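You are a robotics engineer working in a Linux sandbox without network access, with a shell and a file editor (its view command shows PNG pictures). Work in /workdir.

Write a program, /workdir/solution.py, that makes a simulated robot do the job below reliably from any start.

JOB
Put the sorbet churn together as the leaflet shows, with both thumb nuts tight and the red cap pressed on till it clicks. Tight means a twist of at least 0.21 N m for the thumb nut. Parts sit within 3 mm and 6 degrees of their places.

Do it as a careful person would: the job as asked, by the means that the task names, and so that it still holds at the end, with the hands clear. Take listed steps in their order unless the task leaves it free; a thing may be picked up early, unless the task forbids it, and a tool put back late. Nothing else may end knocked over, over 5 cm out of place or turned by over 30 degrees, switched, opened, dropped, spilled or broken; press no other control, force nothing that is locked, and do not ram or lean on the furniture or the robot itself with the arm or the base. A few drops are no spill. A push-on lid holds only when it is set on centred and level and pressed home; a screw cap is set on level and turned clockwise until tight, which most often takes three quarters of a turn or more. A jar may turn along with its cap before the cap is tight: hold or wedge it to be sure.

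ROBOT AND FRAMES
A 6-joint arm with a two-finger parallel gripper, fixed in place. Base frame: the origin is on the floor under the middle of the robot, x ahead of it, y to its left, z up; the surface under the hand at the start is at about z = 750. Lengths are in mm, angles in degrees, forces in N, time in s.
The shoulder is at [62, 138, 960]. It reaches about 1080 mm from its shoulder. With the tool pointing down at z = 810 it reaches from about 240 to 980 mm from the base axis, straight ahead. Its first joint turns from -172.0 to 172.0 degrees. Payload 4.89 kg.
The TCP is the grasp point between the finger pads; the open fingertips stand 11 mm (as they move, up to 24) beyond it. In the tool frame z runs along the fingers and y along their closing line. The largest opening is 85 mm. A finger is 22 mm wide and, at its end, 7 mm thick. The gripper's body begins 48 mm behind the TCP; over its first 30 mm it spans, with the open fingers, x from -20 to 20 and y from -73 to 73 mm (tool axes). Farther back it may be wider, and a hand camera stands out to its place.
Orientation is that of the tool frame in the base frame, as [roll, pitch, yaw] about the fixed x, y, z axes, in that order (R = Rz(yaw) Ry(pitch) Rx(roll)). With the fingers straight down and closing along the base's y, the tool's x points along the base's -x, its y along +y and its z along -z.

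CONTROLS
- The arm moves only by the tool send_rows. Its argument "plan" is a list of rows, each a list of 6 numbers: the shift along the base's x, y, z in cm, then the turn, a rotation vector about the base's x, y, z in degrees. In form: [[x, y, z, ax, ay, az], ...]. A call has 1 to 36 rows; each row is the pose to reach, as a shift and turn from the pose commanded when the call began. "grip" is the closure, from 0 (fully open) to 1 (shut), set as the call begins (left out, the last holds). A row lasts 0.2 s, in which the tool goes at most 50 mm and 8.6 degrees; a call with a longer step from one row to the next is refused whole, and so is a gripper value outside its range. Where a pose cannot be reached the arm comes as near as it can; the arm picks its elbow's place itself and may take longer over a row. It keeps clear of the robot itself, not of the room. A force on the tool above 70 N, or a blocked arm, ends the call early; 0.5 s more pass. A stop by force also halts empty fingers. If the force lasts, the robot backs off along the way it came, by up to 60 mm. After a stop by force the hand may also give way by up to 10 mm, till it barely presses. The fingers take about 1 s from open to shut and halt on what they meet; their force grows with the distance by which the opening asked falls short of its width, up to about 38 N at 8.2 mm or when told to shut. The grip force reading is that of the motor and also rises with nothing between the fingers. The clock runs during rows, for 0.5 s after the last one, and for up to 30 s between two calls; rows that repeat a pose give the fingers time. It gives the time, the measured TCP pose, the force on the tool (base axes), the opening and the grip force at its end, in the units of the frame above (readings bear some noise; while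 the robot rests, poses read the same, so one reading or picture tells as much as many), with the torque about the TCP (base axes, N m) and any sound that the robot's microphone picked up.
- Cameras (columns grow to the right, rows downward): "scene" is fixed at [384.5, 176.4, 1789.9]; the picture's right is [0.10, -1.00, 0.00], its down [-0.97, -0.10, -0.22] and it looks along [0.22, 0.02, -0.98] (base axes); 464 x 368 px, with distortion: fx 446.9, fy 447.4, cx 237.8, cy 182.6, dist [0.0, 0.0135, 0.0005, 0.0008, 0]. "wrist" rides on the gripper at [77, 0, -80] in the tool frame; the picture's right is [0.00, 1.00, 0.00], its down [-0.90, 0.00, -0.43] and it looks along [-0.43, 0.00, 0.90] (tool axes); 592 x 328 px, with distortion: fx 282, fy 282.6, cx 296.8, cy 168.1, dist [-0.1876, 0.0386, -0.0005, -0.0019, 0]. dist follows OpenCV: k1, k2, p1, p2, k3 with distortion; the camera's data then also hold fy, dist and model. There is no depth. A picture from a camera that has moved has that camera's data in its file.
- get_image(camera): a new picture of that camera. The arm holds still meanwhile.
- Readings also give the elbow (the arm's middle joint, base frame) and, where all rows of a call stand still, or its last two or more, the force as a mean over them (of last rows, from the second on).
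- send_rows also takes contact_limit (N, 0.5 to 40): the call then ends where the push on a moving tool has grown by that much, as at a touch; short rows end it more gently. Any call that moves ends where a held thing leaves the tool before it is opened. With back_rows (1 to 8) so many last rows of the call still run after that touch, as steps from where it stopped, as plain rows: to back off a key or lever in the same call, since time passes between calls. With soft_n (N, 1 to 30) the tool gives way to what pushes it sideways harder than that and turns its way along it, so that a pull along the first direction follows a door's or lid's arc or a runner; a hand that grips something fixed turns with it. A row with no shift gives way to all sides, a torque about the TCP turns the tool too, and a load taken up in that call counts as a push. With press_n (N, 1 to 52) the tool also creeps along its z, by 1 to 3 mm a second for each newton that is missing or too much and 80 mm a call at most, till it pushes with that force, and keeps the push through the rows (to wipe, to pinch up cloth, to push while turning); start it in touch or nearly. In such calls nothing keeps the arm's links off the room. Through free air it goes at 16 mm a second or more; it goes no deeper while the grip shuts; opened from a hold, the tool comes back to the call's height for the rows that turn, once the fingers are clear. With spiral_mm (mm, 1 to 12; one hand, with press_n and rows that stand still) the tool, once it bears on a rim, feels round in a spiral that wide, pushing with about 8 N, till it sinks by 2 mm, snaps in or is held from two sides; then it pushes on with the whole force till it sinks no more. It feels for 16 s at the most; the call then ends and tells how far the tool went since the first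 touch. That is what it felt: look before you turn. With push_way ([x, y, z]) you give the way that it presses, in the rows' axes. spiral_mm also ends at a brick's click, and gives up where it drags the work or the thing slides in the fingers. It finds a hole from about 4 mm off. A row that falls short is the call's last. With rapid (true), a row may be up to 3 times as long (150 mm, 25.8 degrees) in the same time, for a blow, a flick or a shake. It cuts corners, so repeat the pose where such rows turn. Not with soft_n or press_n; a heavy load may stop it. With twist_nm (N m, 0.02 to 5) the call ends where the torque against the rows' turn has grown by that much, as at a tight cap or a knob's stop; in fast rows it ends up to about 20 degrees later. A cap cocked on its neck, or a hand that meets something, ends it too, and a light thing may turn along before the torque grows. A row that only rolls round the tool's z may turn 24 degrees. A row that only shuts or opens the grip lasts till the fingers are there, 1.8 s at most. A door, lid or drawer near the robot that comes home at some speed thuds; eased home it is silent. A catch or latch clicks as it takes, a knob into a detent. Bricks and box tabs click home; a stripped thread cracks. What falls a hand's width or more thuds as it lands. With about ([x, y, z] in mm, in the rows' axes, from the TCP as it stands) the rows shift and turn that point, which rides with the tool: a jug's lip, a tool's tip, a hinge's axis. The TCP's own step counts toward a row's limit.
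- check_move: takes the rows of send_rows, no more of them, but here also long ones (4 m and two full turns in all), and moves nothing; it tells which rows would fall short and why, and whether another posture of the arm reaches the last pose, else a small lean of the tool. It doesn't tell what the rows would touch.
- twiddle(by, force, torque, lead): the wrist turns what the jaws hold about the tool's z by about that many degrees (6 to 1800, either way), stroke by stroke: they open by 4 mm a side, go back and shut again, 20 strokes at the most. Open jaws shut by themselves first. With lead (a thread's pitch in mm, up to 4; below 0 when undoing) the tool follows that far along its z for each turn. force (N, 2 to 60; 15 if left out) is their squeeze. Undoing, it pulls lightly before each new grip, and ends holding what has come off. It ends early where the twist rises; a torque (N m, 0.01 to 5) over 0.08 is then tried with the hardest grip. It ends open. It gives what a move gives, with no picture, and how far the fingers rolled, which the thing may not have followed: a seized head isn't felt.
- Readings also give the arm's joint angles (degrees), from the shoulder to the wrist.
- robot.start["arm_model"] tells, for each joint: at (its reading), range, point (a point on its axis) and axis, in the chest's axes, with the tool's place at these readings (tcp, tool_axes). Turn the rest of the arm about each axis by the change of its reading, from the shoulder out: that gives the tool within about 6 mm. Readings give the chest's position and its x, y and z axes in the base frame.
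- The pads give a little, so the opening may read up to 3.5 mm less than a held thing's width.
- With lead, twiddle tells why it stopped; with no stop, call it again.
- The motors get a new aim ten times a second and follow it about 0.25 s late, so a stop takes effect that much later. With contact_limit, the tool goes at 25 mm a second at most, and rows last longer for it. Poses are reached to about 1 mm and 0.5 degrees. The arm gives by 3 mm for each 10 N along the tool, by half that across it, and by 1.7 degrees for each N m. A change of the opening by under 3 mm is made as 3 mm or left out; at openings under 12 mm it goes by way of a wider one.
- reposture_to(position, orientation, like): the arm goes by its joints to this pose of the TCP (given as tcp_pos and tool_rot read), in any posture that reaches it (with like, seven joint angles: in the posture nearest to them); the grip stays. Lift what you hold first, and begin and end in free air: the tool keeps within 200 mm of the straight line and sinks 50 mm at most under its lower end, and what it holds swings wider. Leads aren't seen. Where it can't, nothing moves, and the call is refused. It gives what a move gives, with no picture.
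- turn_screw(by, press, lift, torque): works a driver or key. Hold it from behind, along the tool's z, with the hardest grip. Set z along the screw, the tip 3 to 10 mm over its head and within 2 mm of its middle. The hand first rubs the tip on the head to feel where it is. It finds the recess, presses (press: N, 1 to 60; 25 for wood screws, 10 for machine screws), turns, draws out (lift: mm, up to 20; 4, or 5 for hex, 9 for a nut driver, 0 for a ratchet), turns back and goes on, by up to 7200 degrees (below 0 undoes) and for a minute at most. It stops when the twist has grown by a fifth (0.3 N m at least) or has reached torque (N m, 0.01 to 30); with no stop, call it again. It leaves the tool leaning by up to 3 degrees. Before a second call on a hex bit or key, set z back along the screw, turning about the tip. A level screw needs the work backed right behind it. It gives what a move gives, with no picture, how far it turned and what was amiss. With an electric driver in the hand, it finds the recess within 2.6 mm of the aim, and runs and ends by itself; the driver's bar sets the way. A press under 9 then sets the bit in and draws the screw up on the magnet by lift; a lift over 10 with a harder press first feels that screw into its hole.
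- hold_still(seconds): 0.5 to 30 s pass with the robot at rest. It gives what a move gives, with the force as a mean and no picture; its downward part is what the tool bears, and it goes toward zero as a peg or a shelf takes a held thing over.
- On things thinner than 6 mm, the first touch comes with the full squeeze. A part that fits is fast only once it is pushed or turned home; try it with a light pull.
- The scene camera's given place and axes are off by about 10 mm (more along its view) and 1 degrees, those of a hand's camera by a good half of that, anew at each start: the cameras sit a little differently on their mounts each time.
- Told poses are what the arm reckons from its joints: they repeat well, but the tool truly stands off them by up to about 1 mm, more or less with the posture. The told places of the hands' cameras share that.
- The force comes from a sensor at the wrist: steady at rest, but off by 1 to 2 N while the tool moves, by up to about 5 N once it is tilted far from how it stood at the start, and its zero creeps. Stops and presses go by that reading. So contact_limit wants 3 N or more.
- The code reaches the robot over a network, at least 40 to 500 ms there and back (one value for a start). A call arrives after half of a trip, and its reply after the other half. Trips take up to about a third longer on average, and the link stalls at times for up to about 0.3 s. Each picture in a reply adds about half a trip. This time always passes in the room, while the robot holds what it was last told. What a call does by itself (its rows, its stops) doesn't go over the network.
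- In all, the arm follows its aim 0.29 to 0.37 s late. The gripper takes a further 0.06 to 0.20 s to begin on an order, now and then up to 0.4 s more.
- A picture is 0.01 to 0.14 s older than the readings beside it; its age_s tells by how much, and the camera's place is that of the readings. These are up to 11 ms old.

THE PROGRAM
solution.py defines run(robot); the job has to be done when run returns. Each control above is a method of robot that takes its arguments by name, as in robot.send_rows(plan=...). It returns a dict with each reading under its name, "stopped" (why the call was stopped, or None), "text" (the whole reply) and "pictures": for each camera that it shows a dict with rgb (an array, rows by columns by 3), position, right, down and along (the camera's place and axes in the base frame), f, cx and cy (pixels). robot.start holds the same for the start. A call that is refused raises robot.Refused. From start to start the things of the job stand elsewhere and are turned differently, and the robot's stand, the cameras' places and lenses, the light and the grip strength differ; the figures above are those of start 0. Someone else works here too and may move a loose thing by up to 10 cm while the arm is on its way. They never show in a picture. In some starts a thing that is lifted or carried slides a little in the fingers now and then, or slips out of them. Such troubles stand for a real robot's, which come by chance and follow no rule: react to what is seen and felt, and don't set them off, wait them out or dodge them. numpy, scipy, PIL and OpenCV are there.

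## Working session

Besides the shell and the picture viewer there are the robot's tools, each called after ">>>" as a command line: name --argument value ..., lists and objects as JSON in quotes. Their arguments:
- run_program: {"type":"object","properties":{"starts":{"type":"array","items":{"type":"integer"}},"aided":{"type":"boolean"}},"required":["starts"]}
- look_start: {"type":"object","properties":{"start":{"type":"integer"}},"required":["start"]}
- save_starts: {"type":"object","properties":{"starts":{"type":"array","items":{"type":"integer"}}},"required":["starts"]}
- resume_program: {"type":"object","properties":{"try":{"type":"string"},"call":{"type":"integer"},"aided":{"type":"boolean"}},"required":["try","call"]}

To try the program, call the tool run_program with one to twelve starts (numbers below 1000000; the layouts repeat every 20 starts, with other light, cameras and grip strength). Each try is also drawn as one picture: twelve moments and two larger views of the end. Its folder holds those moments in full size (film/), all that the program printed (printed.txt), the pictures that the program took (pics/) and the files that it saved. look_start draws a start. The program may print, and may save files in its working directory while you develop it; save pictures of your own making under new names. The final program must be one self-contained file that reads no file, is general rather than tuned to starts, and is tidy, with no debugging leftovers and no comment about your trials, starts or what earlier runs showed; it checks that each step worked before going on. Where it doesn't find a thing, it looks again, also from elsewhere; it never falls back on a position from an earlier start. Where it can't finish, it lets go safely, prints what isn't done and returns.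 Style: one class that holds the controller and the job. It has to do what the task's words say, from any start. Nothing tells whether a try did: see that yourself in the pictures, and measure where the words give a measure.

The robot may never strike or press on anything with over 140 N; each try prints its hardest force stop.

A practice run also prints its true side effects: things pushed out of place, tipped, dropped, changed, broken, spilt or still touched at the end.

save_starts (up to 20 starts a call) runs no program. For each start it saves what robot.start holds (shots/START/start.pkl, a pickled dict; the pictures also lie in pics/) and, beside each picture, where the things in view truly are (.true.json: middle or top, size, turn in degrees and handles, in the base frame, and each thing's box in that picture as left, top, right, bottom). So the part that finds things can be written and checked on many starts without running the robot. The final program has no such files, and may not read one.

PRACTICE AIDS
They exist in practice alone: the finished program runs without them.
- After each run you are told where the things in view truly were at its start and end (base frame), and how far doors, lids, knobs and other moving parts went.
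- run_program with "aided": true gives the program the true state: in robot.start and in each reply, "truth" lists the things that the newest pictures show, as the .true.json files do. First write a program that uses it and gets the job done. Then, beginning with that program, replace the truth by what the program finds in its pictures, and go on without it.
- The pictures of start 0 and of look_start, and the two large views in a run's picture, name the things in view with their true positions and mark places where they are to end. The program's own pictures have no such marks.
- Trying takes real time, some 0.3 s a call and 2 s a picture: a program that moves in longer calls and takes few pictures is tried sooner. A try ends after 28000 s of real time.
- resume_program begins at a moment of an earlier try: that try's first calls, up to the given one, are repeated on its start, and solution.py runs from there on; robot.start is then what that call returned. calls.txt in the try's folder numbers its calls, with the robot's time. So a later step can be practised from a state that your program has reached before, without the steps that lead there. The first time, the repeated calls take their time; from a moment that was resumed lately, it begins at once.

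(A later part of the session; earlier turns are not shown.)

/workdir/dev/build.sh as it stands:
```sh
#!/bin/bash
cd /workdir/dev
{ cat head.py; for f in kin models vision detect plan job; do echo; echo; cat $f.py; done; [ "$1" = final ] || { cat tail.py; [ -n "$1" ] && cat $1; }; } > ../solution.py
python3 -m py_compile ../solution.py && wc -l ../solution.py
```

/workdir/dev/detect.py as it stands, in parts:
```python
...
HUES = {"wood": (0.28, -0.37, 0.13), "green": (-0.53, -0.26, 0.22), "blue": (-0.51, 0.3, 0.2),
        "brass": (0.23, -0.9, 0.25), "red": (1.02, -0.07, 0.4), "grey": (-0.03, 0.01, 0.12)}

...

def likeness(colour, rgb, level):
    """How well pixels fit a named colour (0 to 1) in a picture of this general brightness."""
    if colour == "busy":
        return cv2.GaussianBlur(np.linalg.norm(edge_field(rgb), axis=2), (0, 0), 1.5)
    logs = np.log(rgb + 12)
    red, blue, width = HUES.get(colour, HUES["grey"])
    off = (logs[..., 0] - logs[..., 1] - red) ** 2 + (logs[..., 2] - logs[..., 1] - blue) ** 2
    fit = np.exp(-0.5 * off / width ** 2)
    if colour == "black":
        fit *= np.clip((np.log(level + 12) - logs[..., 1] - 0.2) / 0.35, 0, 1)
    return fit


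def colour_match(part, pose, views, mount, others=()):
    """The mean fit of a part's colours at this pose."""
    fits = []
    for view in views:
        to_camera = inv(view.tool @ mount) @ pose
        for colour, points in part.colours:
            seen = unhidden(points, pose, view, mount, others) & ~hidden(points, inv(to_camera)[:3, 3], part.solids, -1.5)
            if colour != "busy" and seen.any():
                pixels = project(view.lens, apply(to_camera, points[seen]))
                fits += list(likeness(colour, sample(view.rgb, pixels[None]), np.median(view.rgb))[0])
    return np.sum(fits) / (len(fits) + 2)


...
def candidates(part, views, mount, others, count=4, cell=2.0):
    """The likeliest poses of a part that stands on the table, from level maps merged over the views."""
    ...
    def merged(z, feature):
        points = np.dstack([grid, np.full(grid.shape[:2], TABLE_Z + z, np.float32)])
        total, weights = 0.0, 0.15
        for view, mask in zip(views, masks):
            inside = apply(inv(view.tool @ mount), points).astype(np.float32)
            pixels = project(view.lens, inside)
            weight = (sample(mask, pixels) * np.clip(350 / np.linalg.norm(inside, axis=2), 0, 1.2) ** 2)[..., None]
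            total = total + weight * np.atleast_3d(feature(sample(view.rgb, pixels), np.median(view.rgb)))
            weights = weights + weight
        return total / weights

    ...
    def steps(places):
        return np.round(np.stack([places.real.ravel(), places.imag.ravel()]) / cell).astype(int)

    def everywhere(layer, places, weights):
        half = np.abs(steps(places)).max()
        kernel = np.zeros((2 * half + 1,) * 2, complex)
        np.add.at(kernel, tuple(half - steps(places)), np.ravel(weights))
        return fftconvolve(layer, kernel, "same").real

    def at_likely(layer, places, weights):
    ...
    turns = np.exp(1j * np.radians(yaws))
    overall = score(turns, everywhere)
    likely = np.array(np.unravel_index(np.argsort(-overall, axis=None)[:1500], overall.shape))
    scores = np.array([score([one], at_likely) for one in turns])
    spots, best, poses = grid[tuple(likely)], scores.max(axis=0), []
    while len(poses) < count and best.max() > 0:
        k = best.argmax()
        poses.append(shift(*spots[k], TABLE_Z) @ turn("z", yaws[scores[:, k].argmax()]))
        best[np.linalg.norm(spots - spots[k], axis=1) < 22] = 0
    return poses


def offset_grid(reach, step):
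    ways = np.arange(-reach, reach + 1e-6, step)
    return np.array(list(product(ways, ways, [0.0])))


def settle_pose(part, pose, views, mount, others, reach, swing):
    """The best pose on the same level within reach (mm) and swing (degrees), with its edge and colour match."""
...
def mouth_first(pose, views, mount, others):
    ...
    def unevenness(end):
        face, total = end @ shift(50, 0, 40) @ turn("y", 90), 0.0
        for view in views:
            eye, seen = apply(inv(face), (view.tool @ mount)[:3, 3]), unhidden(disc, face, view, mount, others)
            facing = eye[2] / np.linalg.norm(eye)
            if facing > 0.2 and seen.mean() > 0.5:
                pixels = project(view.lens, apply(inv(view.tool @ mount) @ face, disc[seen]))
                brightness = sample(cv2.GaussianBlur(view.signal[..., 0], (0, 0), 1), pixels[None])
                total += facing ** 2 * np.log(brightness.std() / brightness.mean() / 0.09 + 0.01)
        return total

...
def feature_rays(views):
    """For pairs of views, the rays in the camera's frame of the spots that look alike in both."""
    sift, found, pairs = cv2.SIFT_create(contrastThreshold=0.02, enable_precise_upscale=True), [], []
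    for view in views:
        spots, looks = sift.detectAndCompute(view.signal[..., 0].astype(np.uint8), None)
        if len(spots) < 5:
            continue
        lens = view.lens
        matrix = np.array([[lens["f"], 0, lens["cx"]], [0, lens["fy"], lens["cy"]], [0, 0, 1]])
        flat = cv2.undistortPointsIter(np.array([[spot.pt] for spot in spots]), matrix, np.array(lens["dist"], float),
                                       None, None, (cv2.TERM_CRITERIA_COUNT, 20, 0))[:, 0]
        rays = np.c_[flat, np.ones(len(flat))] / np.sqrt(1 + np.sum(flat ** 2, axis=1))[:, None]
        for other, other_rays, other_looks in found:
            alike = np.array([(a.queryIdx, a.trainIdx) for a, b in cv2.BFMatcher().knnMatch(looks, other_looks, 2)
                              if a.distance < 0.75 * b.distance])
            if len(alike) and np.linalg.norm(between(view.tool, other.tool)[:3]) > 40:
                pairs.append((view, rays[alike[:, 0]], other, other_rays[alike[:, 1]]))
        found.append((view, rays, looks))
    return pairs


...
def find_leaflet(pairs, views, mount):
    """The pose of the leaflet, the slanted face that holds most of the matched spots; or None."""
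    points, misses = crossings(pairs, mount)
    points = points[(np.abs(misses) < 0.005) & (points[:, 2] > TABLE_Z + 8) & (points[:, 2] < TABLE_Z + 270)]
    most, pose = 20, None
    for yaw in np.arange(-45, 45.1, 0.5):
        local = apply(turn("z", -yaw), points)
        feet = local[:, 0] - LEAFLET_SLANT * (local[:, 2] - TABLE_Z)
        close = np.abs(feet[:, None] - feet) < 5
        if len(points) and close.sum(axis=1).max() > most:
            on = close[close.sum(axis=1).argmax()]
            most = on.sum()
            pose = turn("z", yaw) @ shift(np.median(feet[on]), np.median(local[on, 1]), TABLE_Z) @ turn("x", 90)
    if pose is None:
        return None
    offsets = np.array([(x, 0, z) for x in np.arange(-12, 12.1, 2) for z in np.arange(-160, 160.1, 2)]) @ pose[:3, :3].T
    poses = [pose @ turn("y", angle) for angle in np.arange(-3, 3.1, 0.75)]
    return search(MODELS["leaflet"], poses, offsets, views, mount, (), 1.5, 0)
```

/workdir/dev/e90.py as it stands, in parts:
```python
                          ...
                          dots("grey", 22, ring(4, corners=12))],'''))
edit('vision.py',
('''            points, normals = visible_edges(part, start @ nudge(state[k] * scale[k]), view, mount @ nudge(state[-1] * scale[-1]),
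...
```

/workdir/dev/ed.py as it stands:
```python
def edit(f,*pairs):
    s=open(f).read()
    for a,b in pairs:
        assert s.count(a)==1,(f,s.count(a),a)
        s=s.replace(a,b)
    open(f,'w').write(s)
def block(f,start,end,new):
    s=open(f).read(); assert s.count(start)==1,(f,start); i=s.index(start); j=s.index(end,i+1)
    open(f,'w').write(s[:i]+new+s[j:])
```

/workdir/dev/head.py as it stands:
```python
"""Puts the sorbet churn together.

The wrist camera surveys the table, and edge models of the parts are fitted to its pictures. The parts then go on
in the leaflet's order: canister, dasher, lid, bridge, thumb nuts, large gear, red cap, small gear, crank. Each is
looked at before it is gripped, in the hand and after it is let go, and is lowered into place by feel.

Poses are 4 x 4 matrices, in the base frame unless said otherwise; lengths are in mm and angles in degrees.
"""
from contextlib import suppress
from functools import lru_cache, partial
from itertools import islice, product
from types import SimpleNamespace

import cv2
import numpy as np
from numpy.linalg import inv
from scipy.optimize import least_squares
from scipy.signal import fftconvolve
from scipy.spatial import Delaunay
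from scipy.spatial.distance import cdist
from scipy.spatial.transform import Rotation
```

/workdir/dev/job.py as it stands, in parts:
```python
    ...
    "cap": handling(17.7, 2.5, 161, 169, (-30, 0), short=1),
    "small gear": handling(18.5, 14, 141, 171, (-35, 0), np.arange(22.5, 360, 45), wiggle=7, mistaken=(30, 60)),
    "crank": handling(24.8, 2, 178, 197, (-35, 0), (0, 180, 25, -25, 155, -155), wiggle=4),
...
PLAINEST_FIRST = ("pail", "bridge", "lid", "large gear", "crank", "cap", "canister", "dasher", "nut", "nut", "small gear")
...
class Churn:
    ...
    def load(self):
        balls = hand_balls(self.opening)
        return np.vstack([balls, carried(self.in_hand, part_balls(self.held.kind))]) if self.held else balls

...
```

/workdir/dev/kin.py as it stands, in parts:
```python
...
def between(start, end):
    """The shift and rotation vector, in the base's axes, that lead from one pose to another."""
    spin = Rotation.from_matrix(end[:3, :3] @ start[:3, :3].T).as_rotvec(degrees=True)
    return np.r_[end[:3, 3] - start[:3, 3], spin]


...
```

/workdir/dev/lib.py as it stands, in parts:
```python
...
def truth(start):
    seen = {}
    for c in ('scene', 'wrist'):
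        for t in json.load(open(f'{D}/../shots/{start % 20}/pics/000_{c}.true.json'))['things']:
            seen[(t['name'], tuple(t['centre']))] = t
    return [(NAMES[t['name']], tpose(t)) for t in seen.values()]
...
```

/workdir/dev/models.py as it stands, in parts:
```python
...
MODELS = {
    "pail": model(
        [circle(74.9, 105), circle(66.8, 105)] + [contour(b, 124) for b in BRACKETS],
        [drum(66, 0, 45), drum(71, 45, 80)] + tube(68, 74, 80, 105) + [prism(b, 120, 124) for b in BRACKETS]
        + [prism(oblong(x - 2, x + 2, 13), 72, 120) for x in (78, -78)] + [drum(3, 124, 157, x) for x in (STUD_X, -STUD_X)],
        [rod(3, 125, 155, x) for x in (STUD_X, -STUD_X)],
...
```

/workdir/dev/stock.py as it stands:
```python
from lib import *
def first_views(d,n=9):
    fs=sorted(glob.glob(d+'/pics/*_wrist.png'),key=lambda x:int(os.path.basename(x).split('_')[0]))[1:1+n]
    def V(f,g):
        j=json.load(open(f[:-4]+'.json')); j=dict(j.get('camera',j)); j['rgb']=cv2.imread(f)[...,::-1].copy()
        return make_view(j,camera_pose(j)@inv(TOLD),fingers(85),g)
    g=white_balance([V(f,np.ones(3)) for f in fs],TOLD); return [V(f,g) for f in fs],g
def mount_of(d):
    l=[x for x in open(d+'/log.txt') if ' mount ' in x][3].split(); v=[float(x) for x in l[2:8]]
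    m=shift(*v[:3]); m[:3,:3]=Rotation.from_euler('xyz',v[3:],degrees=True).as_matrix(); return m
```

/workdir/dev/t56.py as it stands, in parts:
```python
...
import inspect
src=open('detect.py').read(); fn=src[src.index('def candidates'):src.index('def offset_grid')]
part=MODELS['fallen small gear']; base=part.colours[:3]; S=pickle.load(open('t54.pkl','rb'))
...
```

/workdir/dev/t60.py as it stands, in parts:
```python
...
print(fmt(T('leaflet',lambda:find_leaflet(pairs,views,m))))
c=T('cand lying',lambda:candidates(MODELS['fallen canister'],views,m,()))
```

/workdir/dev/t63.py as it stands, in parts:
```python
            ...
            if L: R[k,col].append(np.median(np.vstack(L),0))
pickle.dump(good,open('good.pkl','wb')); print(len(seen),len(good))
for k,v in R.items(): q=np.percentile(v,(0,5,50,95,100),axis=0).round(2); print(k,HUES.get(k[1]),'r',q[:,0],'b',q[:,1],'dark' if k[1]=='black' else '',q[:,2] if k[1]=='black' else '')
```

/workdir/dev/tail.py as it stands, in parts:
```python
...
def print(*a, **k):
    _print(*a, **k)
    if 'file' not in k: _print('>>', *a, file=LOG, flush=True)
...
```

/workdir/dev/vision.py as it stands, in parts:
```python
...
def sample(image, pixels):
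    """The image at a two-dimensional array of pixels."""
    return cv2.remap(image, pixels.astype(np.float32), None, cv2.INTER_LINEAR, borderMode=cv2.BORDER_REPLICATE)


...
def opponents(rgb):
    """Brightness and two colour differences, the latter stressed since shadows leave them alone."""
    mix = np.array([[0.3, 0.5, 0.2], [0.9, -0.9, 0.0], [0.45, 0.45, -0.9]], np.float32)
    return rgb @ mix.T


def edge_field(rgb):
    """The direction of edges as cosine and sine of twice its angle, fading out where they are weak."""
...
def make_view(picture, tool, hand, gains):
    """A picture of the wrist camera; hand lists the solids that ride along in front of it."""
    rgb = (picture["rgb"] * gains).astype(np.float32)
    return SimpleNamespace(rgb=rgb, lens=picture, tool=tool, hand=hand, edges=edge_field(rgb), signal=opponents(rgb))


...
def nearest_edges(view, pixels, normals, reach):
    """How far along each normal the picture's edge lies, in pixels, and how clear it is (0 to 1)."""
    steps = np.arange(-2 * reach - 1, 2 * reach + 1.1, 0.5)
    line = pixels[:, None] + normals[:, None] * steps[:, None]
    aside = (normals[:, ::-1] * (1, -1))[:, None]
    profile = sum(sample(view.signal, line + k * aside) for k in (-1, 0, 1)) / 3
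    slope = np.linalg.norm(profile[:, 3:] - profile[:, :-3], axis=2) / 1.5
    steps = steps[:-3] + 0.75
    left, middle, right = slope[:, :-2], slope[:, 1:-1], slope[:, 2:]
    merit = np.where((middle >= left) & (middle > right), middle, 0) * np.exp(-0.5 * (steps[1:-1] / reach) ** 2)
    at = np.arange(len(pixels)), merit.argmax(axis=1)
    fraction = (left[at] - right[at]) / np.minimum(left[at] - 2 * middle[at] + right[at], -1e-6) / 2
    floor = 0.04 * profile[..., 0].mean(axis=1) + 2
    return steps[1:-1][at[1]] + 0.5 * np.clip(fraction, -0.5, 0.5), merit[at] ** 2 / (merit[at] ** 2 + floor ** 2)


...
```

```bash
cd /workdir/dev; cat > e99.py <<'E'
from ed import *
edit('head.py',('from scipy.signal import fftconvolve\n',''))
edit('vision.py',(', edges=edge_field(rgb), signal=opponents(rgb))',', edges=edge_field(rgb))'),
('profile = sum(sample(view.signal, line + k * aside) for k in (-1, 0, 1)) / 3','profile = opponents(sum(sample(view.rgb, line + k * aside) for k in (-1, 0, 1)) / 3)'))
edit('detect.py',('"grey": (-0.03, 0.01, 0.12)','"grey": (-0.05, 0.05, 0.14)'),
('cv2.GaussianBlur(view.signal[..., 0], (0, 0), 1)','cv2.GaussianBlur(opponents(view.rgb)[..., 0], (0, 0), 1)'),
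('view.signal[..., 0].astype(np.uint8)','opponents(view.rgb)[..., 0].clip(0, 255).astype(np.uint8)'),
('''        np.add.at(kernel, tuple(half - steps(places)), np.ravel(weights))
        return fftconvolve(layer, kernel, "same").real
''','''        np.add.at(kernel, tuple(half + steps(places)), np.ravel(weights))
        real, imaginary = (cv2.filter2D(np.float32(side(layer)), -1, side(kernel).copy(), borderType=cv2.BORDER_CONSTANT)
                           for side in (np.real, np.imag))
        return real - imaginary
'''),
('''        close = np.abs(feet[:, None] - feet) < 5
        if len(points) and close.sum(axis=1).max() > most:
            on = close[close.sum(axis=1).argmax()]
            most = on.sum()
''','''        counts = np.searchsorted(np.sort(feet), feet + 5) - np.searchsorted(np.sort(feet), feet - 5)
        if len(points) and counts.max() > most:
            most, on = counts.max(), np.abs(feet - feet[counts.argmax()]) < 5
'''))
E
python3 e99.py; grep -n "signal" head.py kin.py models.py vision.py detect.py plan.py job.py; python3 t60.py | tail -12
cat > t64.py <<'E'
from stock import *
cv2.setNumThreads(1); out=[]
for d in pickle.load(open('good.pkl','rb'))[int(sys.argv[1])::2]:
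    s=int(d.split('start')[1]); views,g=first_views(d); m=mount_of(d); T=[t for t in truth(s) if t[0]!='leaflet']
    leaf=find_leaflet(feature_rays(views),views,m); base=[('leaflet',leaf)] if leaf is not None else []
    row=dict(s=s,leaf=leaf is not None)
    for k in ('canister','dasher','nut','small gear'):
        o=base+[t for t in T if t[0] in PLAINEST_FIRST[:PLAINEST_FIRST.index(k)]]
        for name,h in (('old',(-0.03,0.01,0.12)),('new',(-0.05,0.05,0.14))):
            HUES['grey']=h; cs=candidates(MODELS[k],views,m,o)
            for j,p in enumerate(p for kk,p in T if kk==k):
                row[k,j,name]=(next((i for i,c in enumerate(cs) if np.abs(between(c,p)[:2]).max()<13),9),float(colour_match(MODELS[k],p,views,m,o)))
    out.append(row); pickle.dump(out,open(f't64_{sys.argv[1]}.pkl','wb'))
E
(OMP_NUM_THREADS=1 OPENBLAS_NUM_THREADS=1 python3 t64.py 0 & OMP_NUM_THREADS=1 OPENBLAS_NUM_THREADS=1 python3 t64.py 1; wait) > t64.out 2>&1; tail -3 t64.out
cat > t65.py <<'E'
import pickle,collections,numpy as np
R=sum((pickle.load(open(f't64_{i}.pkl','rb')) for i in (0,1)),[]); print(len(R),'no leaflet',[r['s'] for r in R if not r['leaf']])
for key in [k for k in R[0] if isinstance(k,tuple)]:
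    v=[(r['s'],)+r[key] for r in R if key in r]; print(key,dict(sorted(collections.Counter(x[1] for x in v).items())),'missed',[x[0] for x in v if x[1]==9],'colour',np.percentile([x[2] for x in v],(0,3,50)).round(2))
E
python3 t65.py
```

```text
28 views (153, 153)
rays 6 (161, 187) 1.7
mount 1 (162, 187) 4.9
cand pail 42 (185, 198) 3.2
[664.   250.   750.     0.     0.    87.01]
settle 39 (165, 198) 5.0
(np.float64(0.33094958076550046), np.float32(0.7259435))
cand bridge 44 (165, 199) 4.3
[528.   210.   750.     0.     0.    80.74]
leaflet 36 (165, 199) 1.4
[779.61 107.41 750.    90.     0.    -1.75]
cand lying 46 (200, 203) 3.6
Still running in the background as job /tmp/bash_jobs.1000/89bed88671f5 (pid 25188).
```

```bash
tail -12 /tmp/bash_jobs.1000/89bed88671f5/stdout | cut -c1-200
```

```text
cand lying 46 (200, 203) 3.6
85 no leaflet []
('canister', 0, 'old') {0: 83, 9: 2} missed [323, 319] colour [0.38 0.68 0.93]
('canister', 0, 'new') {0: 85} missed [] colour [0.66 0.86 0.94]
('dasher', 0, 'old') {0: 84, 9: 1} missed [42] colour [0.62 0.66 0.87]
('dasher', 0, 'new') {0: 84, 9: 1} missed [42] colour [0.56 0.58 0.77]
('nut', 0, 'old') {0: 45, 1: 39, 9: 1} missed [323] colour [0.23 0.38 0.82]
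('nut', 1, 'old') {0: 39, 1: 44, 9: 2} missed [323, 319] colour [0.17 0.43 0.74]
('nut', 0, 'new') {0: 46, 1: 39} missed [] colour [0.35 0.44 0.79]
('nut', 1, 'new') {0: 39, 1: 45, 9: 1} missed [319] colour [0.34 0.48 0.75]
('small gear', 0, 'old') {0: 80, 1: 3, 9: 2} missed [84, 104] colour [0.37 0.76 0.91]
('small gear', 0, 'new') {0: 80, 1: 3, 9: 2} missed [84, 104] colour [0.64 0.73 0.85]
```

```bash
cd /workdir/dev; cat > t66.py <<'E'
from stock import *
for d in pickle.load(open('good.pkl','rb')):
    s=int(d.split('start')[1])
    if s not in (319,42,84,104): continue
    views,g=first_views(d); m=mount_of(d); T=[t for t in truth(s) if t[0]!='leaflet']; k={319:'nut',42:'dasher'}.get(s,'small gear')
    o=[('leaflet',find_leaflet(feature_rays(views),views,m))]+[t for t in T if t[0] in PLAINEST_FIRST[:PLAINEST_FIRST.index(k)]]
    print(s,k,'true',[(p[:2,3].round().tolist(),round(float(settle_pose(MODELS[k],p,views,m,o,3,3)[1]),2)) for kk,p in T if kk==k],[c[:2,3].astype(int).tolist() for c in candidates(MODELS[k],views,m,o,8)])
E
python3 t66.py
```

```text
42 dasher true [([907.0, 502.0], 0.55)] [[880, 468], [868, 356], [582, 134], [576, 160], [664, 54], [918, 460], [622, 186], [686, -46]]
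84 small gear true [([559.0, -34.0], 0.39)] [[546, -32], [706, 500], [574, -18], [552, -10], [572, 394], [576, 348], [580, 322], [576, 372]]
104 small gear true [([559.0, -34.0], 0.48)] [[392, -280], [546, -30], [576, -16], [392, -252], [556, -4], [574, 384], [706, 500], [586, 322]]
319 nut true [([599.0, 115.0], 0.81), ([565.0, -15.0], 0.8)] [[598, 114], [820, 346], [846, 352], [980, 384], [868, 358], [660, 342], [944, 344], [888, 368]]
```

```bash
cd /workdir/dev; cat > t67.py <<'E'
from stock import *
cv2.setNumThreads(1); out=[]
src=open('detect.py').read(); src=src[src.index('def likeness'):src.index('def offset_grid')].replace('        best[np.linalg.norm(spots','        SC.append(best[k]); best[np.linalg.norm(spots')
V={'now':src,'p75':src.replace('np.median(view.rgb)','np.percentile(view.rgb, 75)'),
   'p75wide':src.replace('np.median(view.rgb)','np.percentile(view.rgb, 75)').replace('HUES.get(colour, HUES["grey"])','HUES.get(colour, (-0.05, 0.07, 0.2))'),
   'wide':src.replace('HUES.get(colour, HUES["grey"])','HUES.get(colour, (-0.05, 0.07, 0.2))')}
for d in pickle.load(open('good.pkl','rb'))[::-1][int(sys.argv[1])::2]:
    s=int(d.split('start')[1]); views,g=first_views(d); m=mount_of(d); T=[t for t in truth(s) if t[0]!='leaflet']
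    o=[('leaflet',find_leaflet(feature_rays(views),views,m))]+[t for t in T if t[0] in PLAINEST_FIRST[:8]]; row=dict(s=s); nuts=[p for k,p in T if k=='nut']
    for name,code in V.items():
        exec(code); SC=[]; cs=candidates(MODELS['nut'],views,m,o,8); hit=[[np.abs(between(c,p)[:2]).max()<13 for c in cs] for p in nuts]
        row[name]=(min(max([x for x,h in zip(SC,hs) if h],default=0) for hs in hit)/max([x for x,a,b in zip(SC,*hit) if not(a or b)],default=1e-3),min(float(colour_match(MODELS['nut'],p,views,m,o)) for p in nuts))
    out.append(row); pickle.dump(out,open(f't67_{sys.argv[1]}.pkl','wb'))
E
export OMP_NUM_THREADS=1 OPENBLAS_NUM_THREADS=1; (python3 t67.py 0 & python3 t67.py 1; wait) 2>&1 | tail -3; python3 - <<'E'
import pickle,numpy as np
R=sum((pickle.load(open(f't67_{i}.pkl','rb')) for i in (0,1)),[]); print(len(R))
for k in list(R[0])[1:]: print(k,'margin',np.percentile([r[k][0] for r in R],(0,3,10,50)).round(2),'colour',np.percentile([r[k][1] for r in R],(0,3,10,50)).round(2),[(r['s'],round(float(r[k][0]),1)) for r in sorted(R,key=lambda r:r[k][0])[:4]])
E
```

```text
85
now margin [0.   1.63 2.07 5.6 ] colour [0.34 0.4  0.49 0.67] [(319, 0.0), (43, 1.3), (79, 1.5), (82, 1.8)]
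p75 margin [0.82 1.41 2.08 3.64] colour [0.43 0.51 0.61 0.8 ] [(319, 0.8), (323, 1.3), (8, 1.4), (2, 1.4)]
p75wide margin [1.22 1.74 2.09 3.48] colour [0.5  0.57 0.63 0.82] [(319, 1.2), (2, 1.4), (8, 1.7), (61, 1.7)]
wide margin [0.81 1.59 1.99 5.41] colour [0.36 0.46 0.51 0.68] [(319, 0.8), (43, 1.3), (79, 1.5), (115, 1.7)]
```

```bash
cd /workdir/dev; cat > e100.py <<'E'
from ed import *
edit('detect.py',('"grey": (-0.05, 0.05, 0.14)}','"grey": (-0.05, 0.05, 0.14),\n        "black": (-0.05, 0.07, 0.2)}'),
('HUES.get(colour, HUES["grey"])','HUES[colour]'),
('def likeness(colour, rgb, level):\n    """How well pixels fit a named colour (0 to 1) in a picture of this general brightness."""',
 'def likeness(colour, rgb, view):\n    """How well pixels of a view fit a named colour (0 to 1). Black is darker than the bright part of the view."""'),
('np.log(level + 12)','np.log(np.percentile(view.rgb, 75) + 12)'),
('sample(view.rgb, pixels[None]), np.median(view.rgb))[0]','sample(view.rgb, pixels[None]), view)[0]'),
('feature(sample(view.rgb, pixels), np.median(view.rgb))','feature(sample(view.rgb, pixels), view)'))
E
python3 e100.py; ./build.sh
```

```text
1628 ../solution.py
```

>>> run_program --starts '[319,323]'

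```text
start 319: the program ran to its end; ended at 1168 s after 442 calls; force stops 0; side effects: none; picture: runs/052_start319/film.png
truly, at the start (base frame, mm): churn pail middle [665.0, 251.0, 828.0], turned -93.0 degrees; churn canister middle [815.0, 414.0, 800.0], turned -30.0 degrees; churn dasher middle [768.0, 539.0, 825.0], turned 111.0 degrees; canister lid middle [508.0, 411.0, 762.0], turned 156.0 degrees; gear bridge middle [530.0, 211.0, 773.0], turned -99.0 degrees; large gear middle [708.0, 91.0, 760.0], turned 17.0 degrees; small gear middle [624.0, 29.0, 778.0], turned 177.0 degrees; churn crank middle [442.0, -41.0, 772.0], turned 93.0 degrees; thumb nut middle [599.0, 115.0, 758.0], turned -5.0 degrees; thumb nut middle [565.0, -15.0, 758.0], turned 97.0 degrees; shaft cap middle [579.0, -57.0, 757.0], turned -79.0 degrees
truly, at the end (base frame, mm): churn pail middle [664.0, 252.0, 828.0], turned -92.0 degrees; churn canister middle [665.0, 252.0, 814.0], turned -32.0 degrees; canister lid middle [666.0, 252.0, 869.0], turned 139.0 degrees; gear bridge middle [665.0, 253.0, 898.0], turned -93.0 degrees; large gear middle [665.0, 252.0, 901.0], turned 86.0 degrees; small gear middle [663.0, 208.0, 919.0], turned -92.0 degrees; churn crank middle [662.0, 181.0, 949.0], turned -92.0 degrees; thumb nut middle [668.0, 340.0, 899.0], turned 164.0 degrees; thumb nut middle [661.0, 164.0, 899.0], turned -132.0 degrees; shaft cap middle [665.0, 252.0, 918.0], turned -52.0 degrees
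The churn is put together.

start 323: the program ran to its end; ended at 1069 s after 387 calls; force stops 0; side effects: none; picture: runs/052_start323/film.png
truly, at the start (base frame, mm): churn pail middle [681.0, 290.0, 828.0], turned -176.0 degrees; churn canister middle [816.0, 518.0, 800.0], turned 178.0 degrees; churn dasher middle [663.0, 551.0, 825.0], turned -122.0 degrees; canister lid middle [545.0, 508.0, 762.0], turned 163.0 degrees; gear bridge middle [514.0, 293.0, 773.0], turned -84.0 degrees; large gear middle [746.0, 137.0, 760.0], turned -86.0 degrees; small gear middle [592.0, 14.0, 778.0], turned 120.0 degrees; churn crank middle [650.0, 144.0, 772.0], turned 127.0 degrees; thumb nut middle [534.0, 75.0, 758.0], turned 177.0 degrees; thumb nut middle [658.0, 23.0, 758.0], turned -91.0 degrees; shaft cap middle [483.0, 32.0, 757.0], turned 117.0 degrees
truly, at the end (base frame, mm): churn pail middle [681.0, 290.0, 828.0], turned -175.0 degrees; churn canister middle [681.0, 290.0, 814.0], turned -86.0 degrees; canister lid middle [682.0, 290.0, 869.0], turned 152.0 degrees; gear bridge middle [681.0, 290.0, 898.0], turned -176.0 degrees; large gear middle [682.0, 291.0, 901.0], turned -86.0 degrees; small gear middle [636.0, 286.0, 919.0], turned 96.0 degrees; churn crank middle [609.0, 283.0, 949.0], turned -174.0 degrees; thumb nut middle [594.0, 283.0, 899.0], turned 175.0 degrees; thumb nut middle [769.0, 297.0, 899.0], turned -68.0 degrees; shaft cap middle [682.0, 291.0, 918.0], turned 152.0 degrees
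The churn is put together.
```

```bash
cd /workdir/dev; mkdir -p old/v26; cp head.py kin.py models.py vision.py detect.py plan.py job.py old/v26/; ./build.sh final; cp ../solution.py old/final_v26.py; python3 unused.py; awk 'length>125' ../solution.py | wc -l; wc ../solution.py; tail -30 ../solution.py
```

```text
1566 ../solution.py
method __init__
def run
0
 1566  9826 79970 ../solution.py
        self.fit_part(one["cap"], one["dasher"])
        self.fit_part(one["small gear"], one["bridge"], PIN_X)
        self.fit_part(one["crank"], one["small gear"])

    def leave(self):
        """Puts down what is still in the hand and takes the hand away."""
        failures = (Trouble, self.robot.Refused)
        with suppress(*failures):
            if self.held:
                self.put_back()
        with suppress(*failures):
            if self.held:
                self.meets(raised(self.aim, -self.height_over(shift(z=TABLE_Z)) - 4), 4)
                self.let_go(self.held)
        with suppress(*failures):
            self.travel(tool_pose(self.robot.start))

    def run(self):
        """Does the job. Whatever goes wrong, the hand ends empty and out of the way."""
        try:
            self.assemble()
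            print("The churn is put together.")
        except Exception as trouble:
            left = [upright(thing.kind) for thing in self.unfitted()]
            print(f"Not done: {trouble}. Not fitted: {', '.join(left) or 'nothing else'}.")
        self.leave()


def run(robot):
    Churn(robot).run()
```

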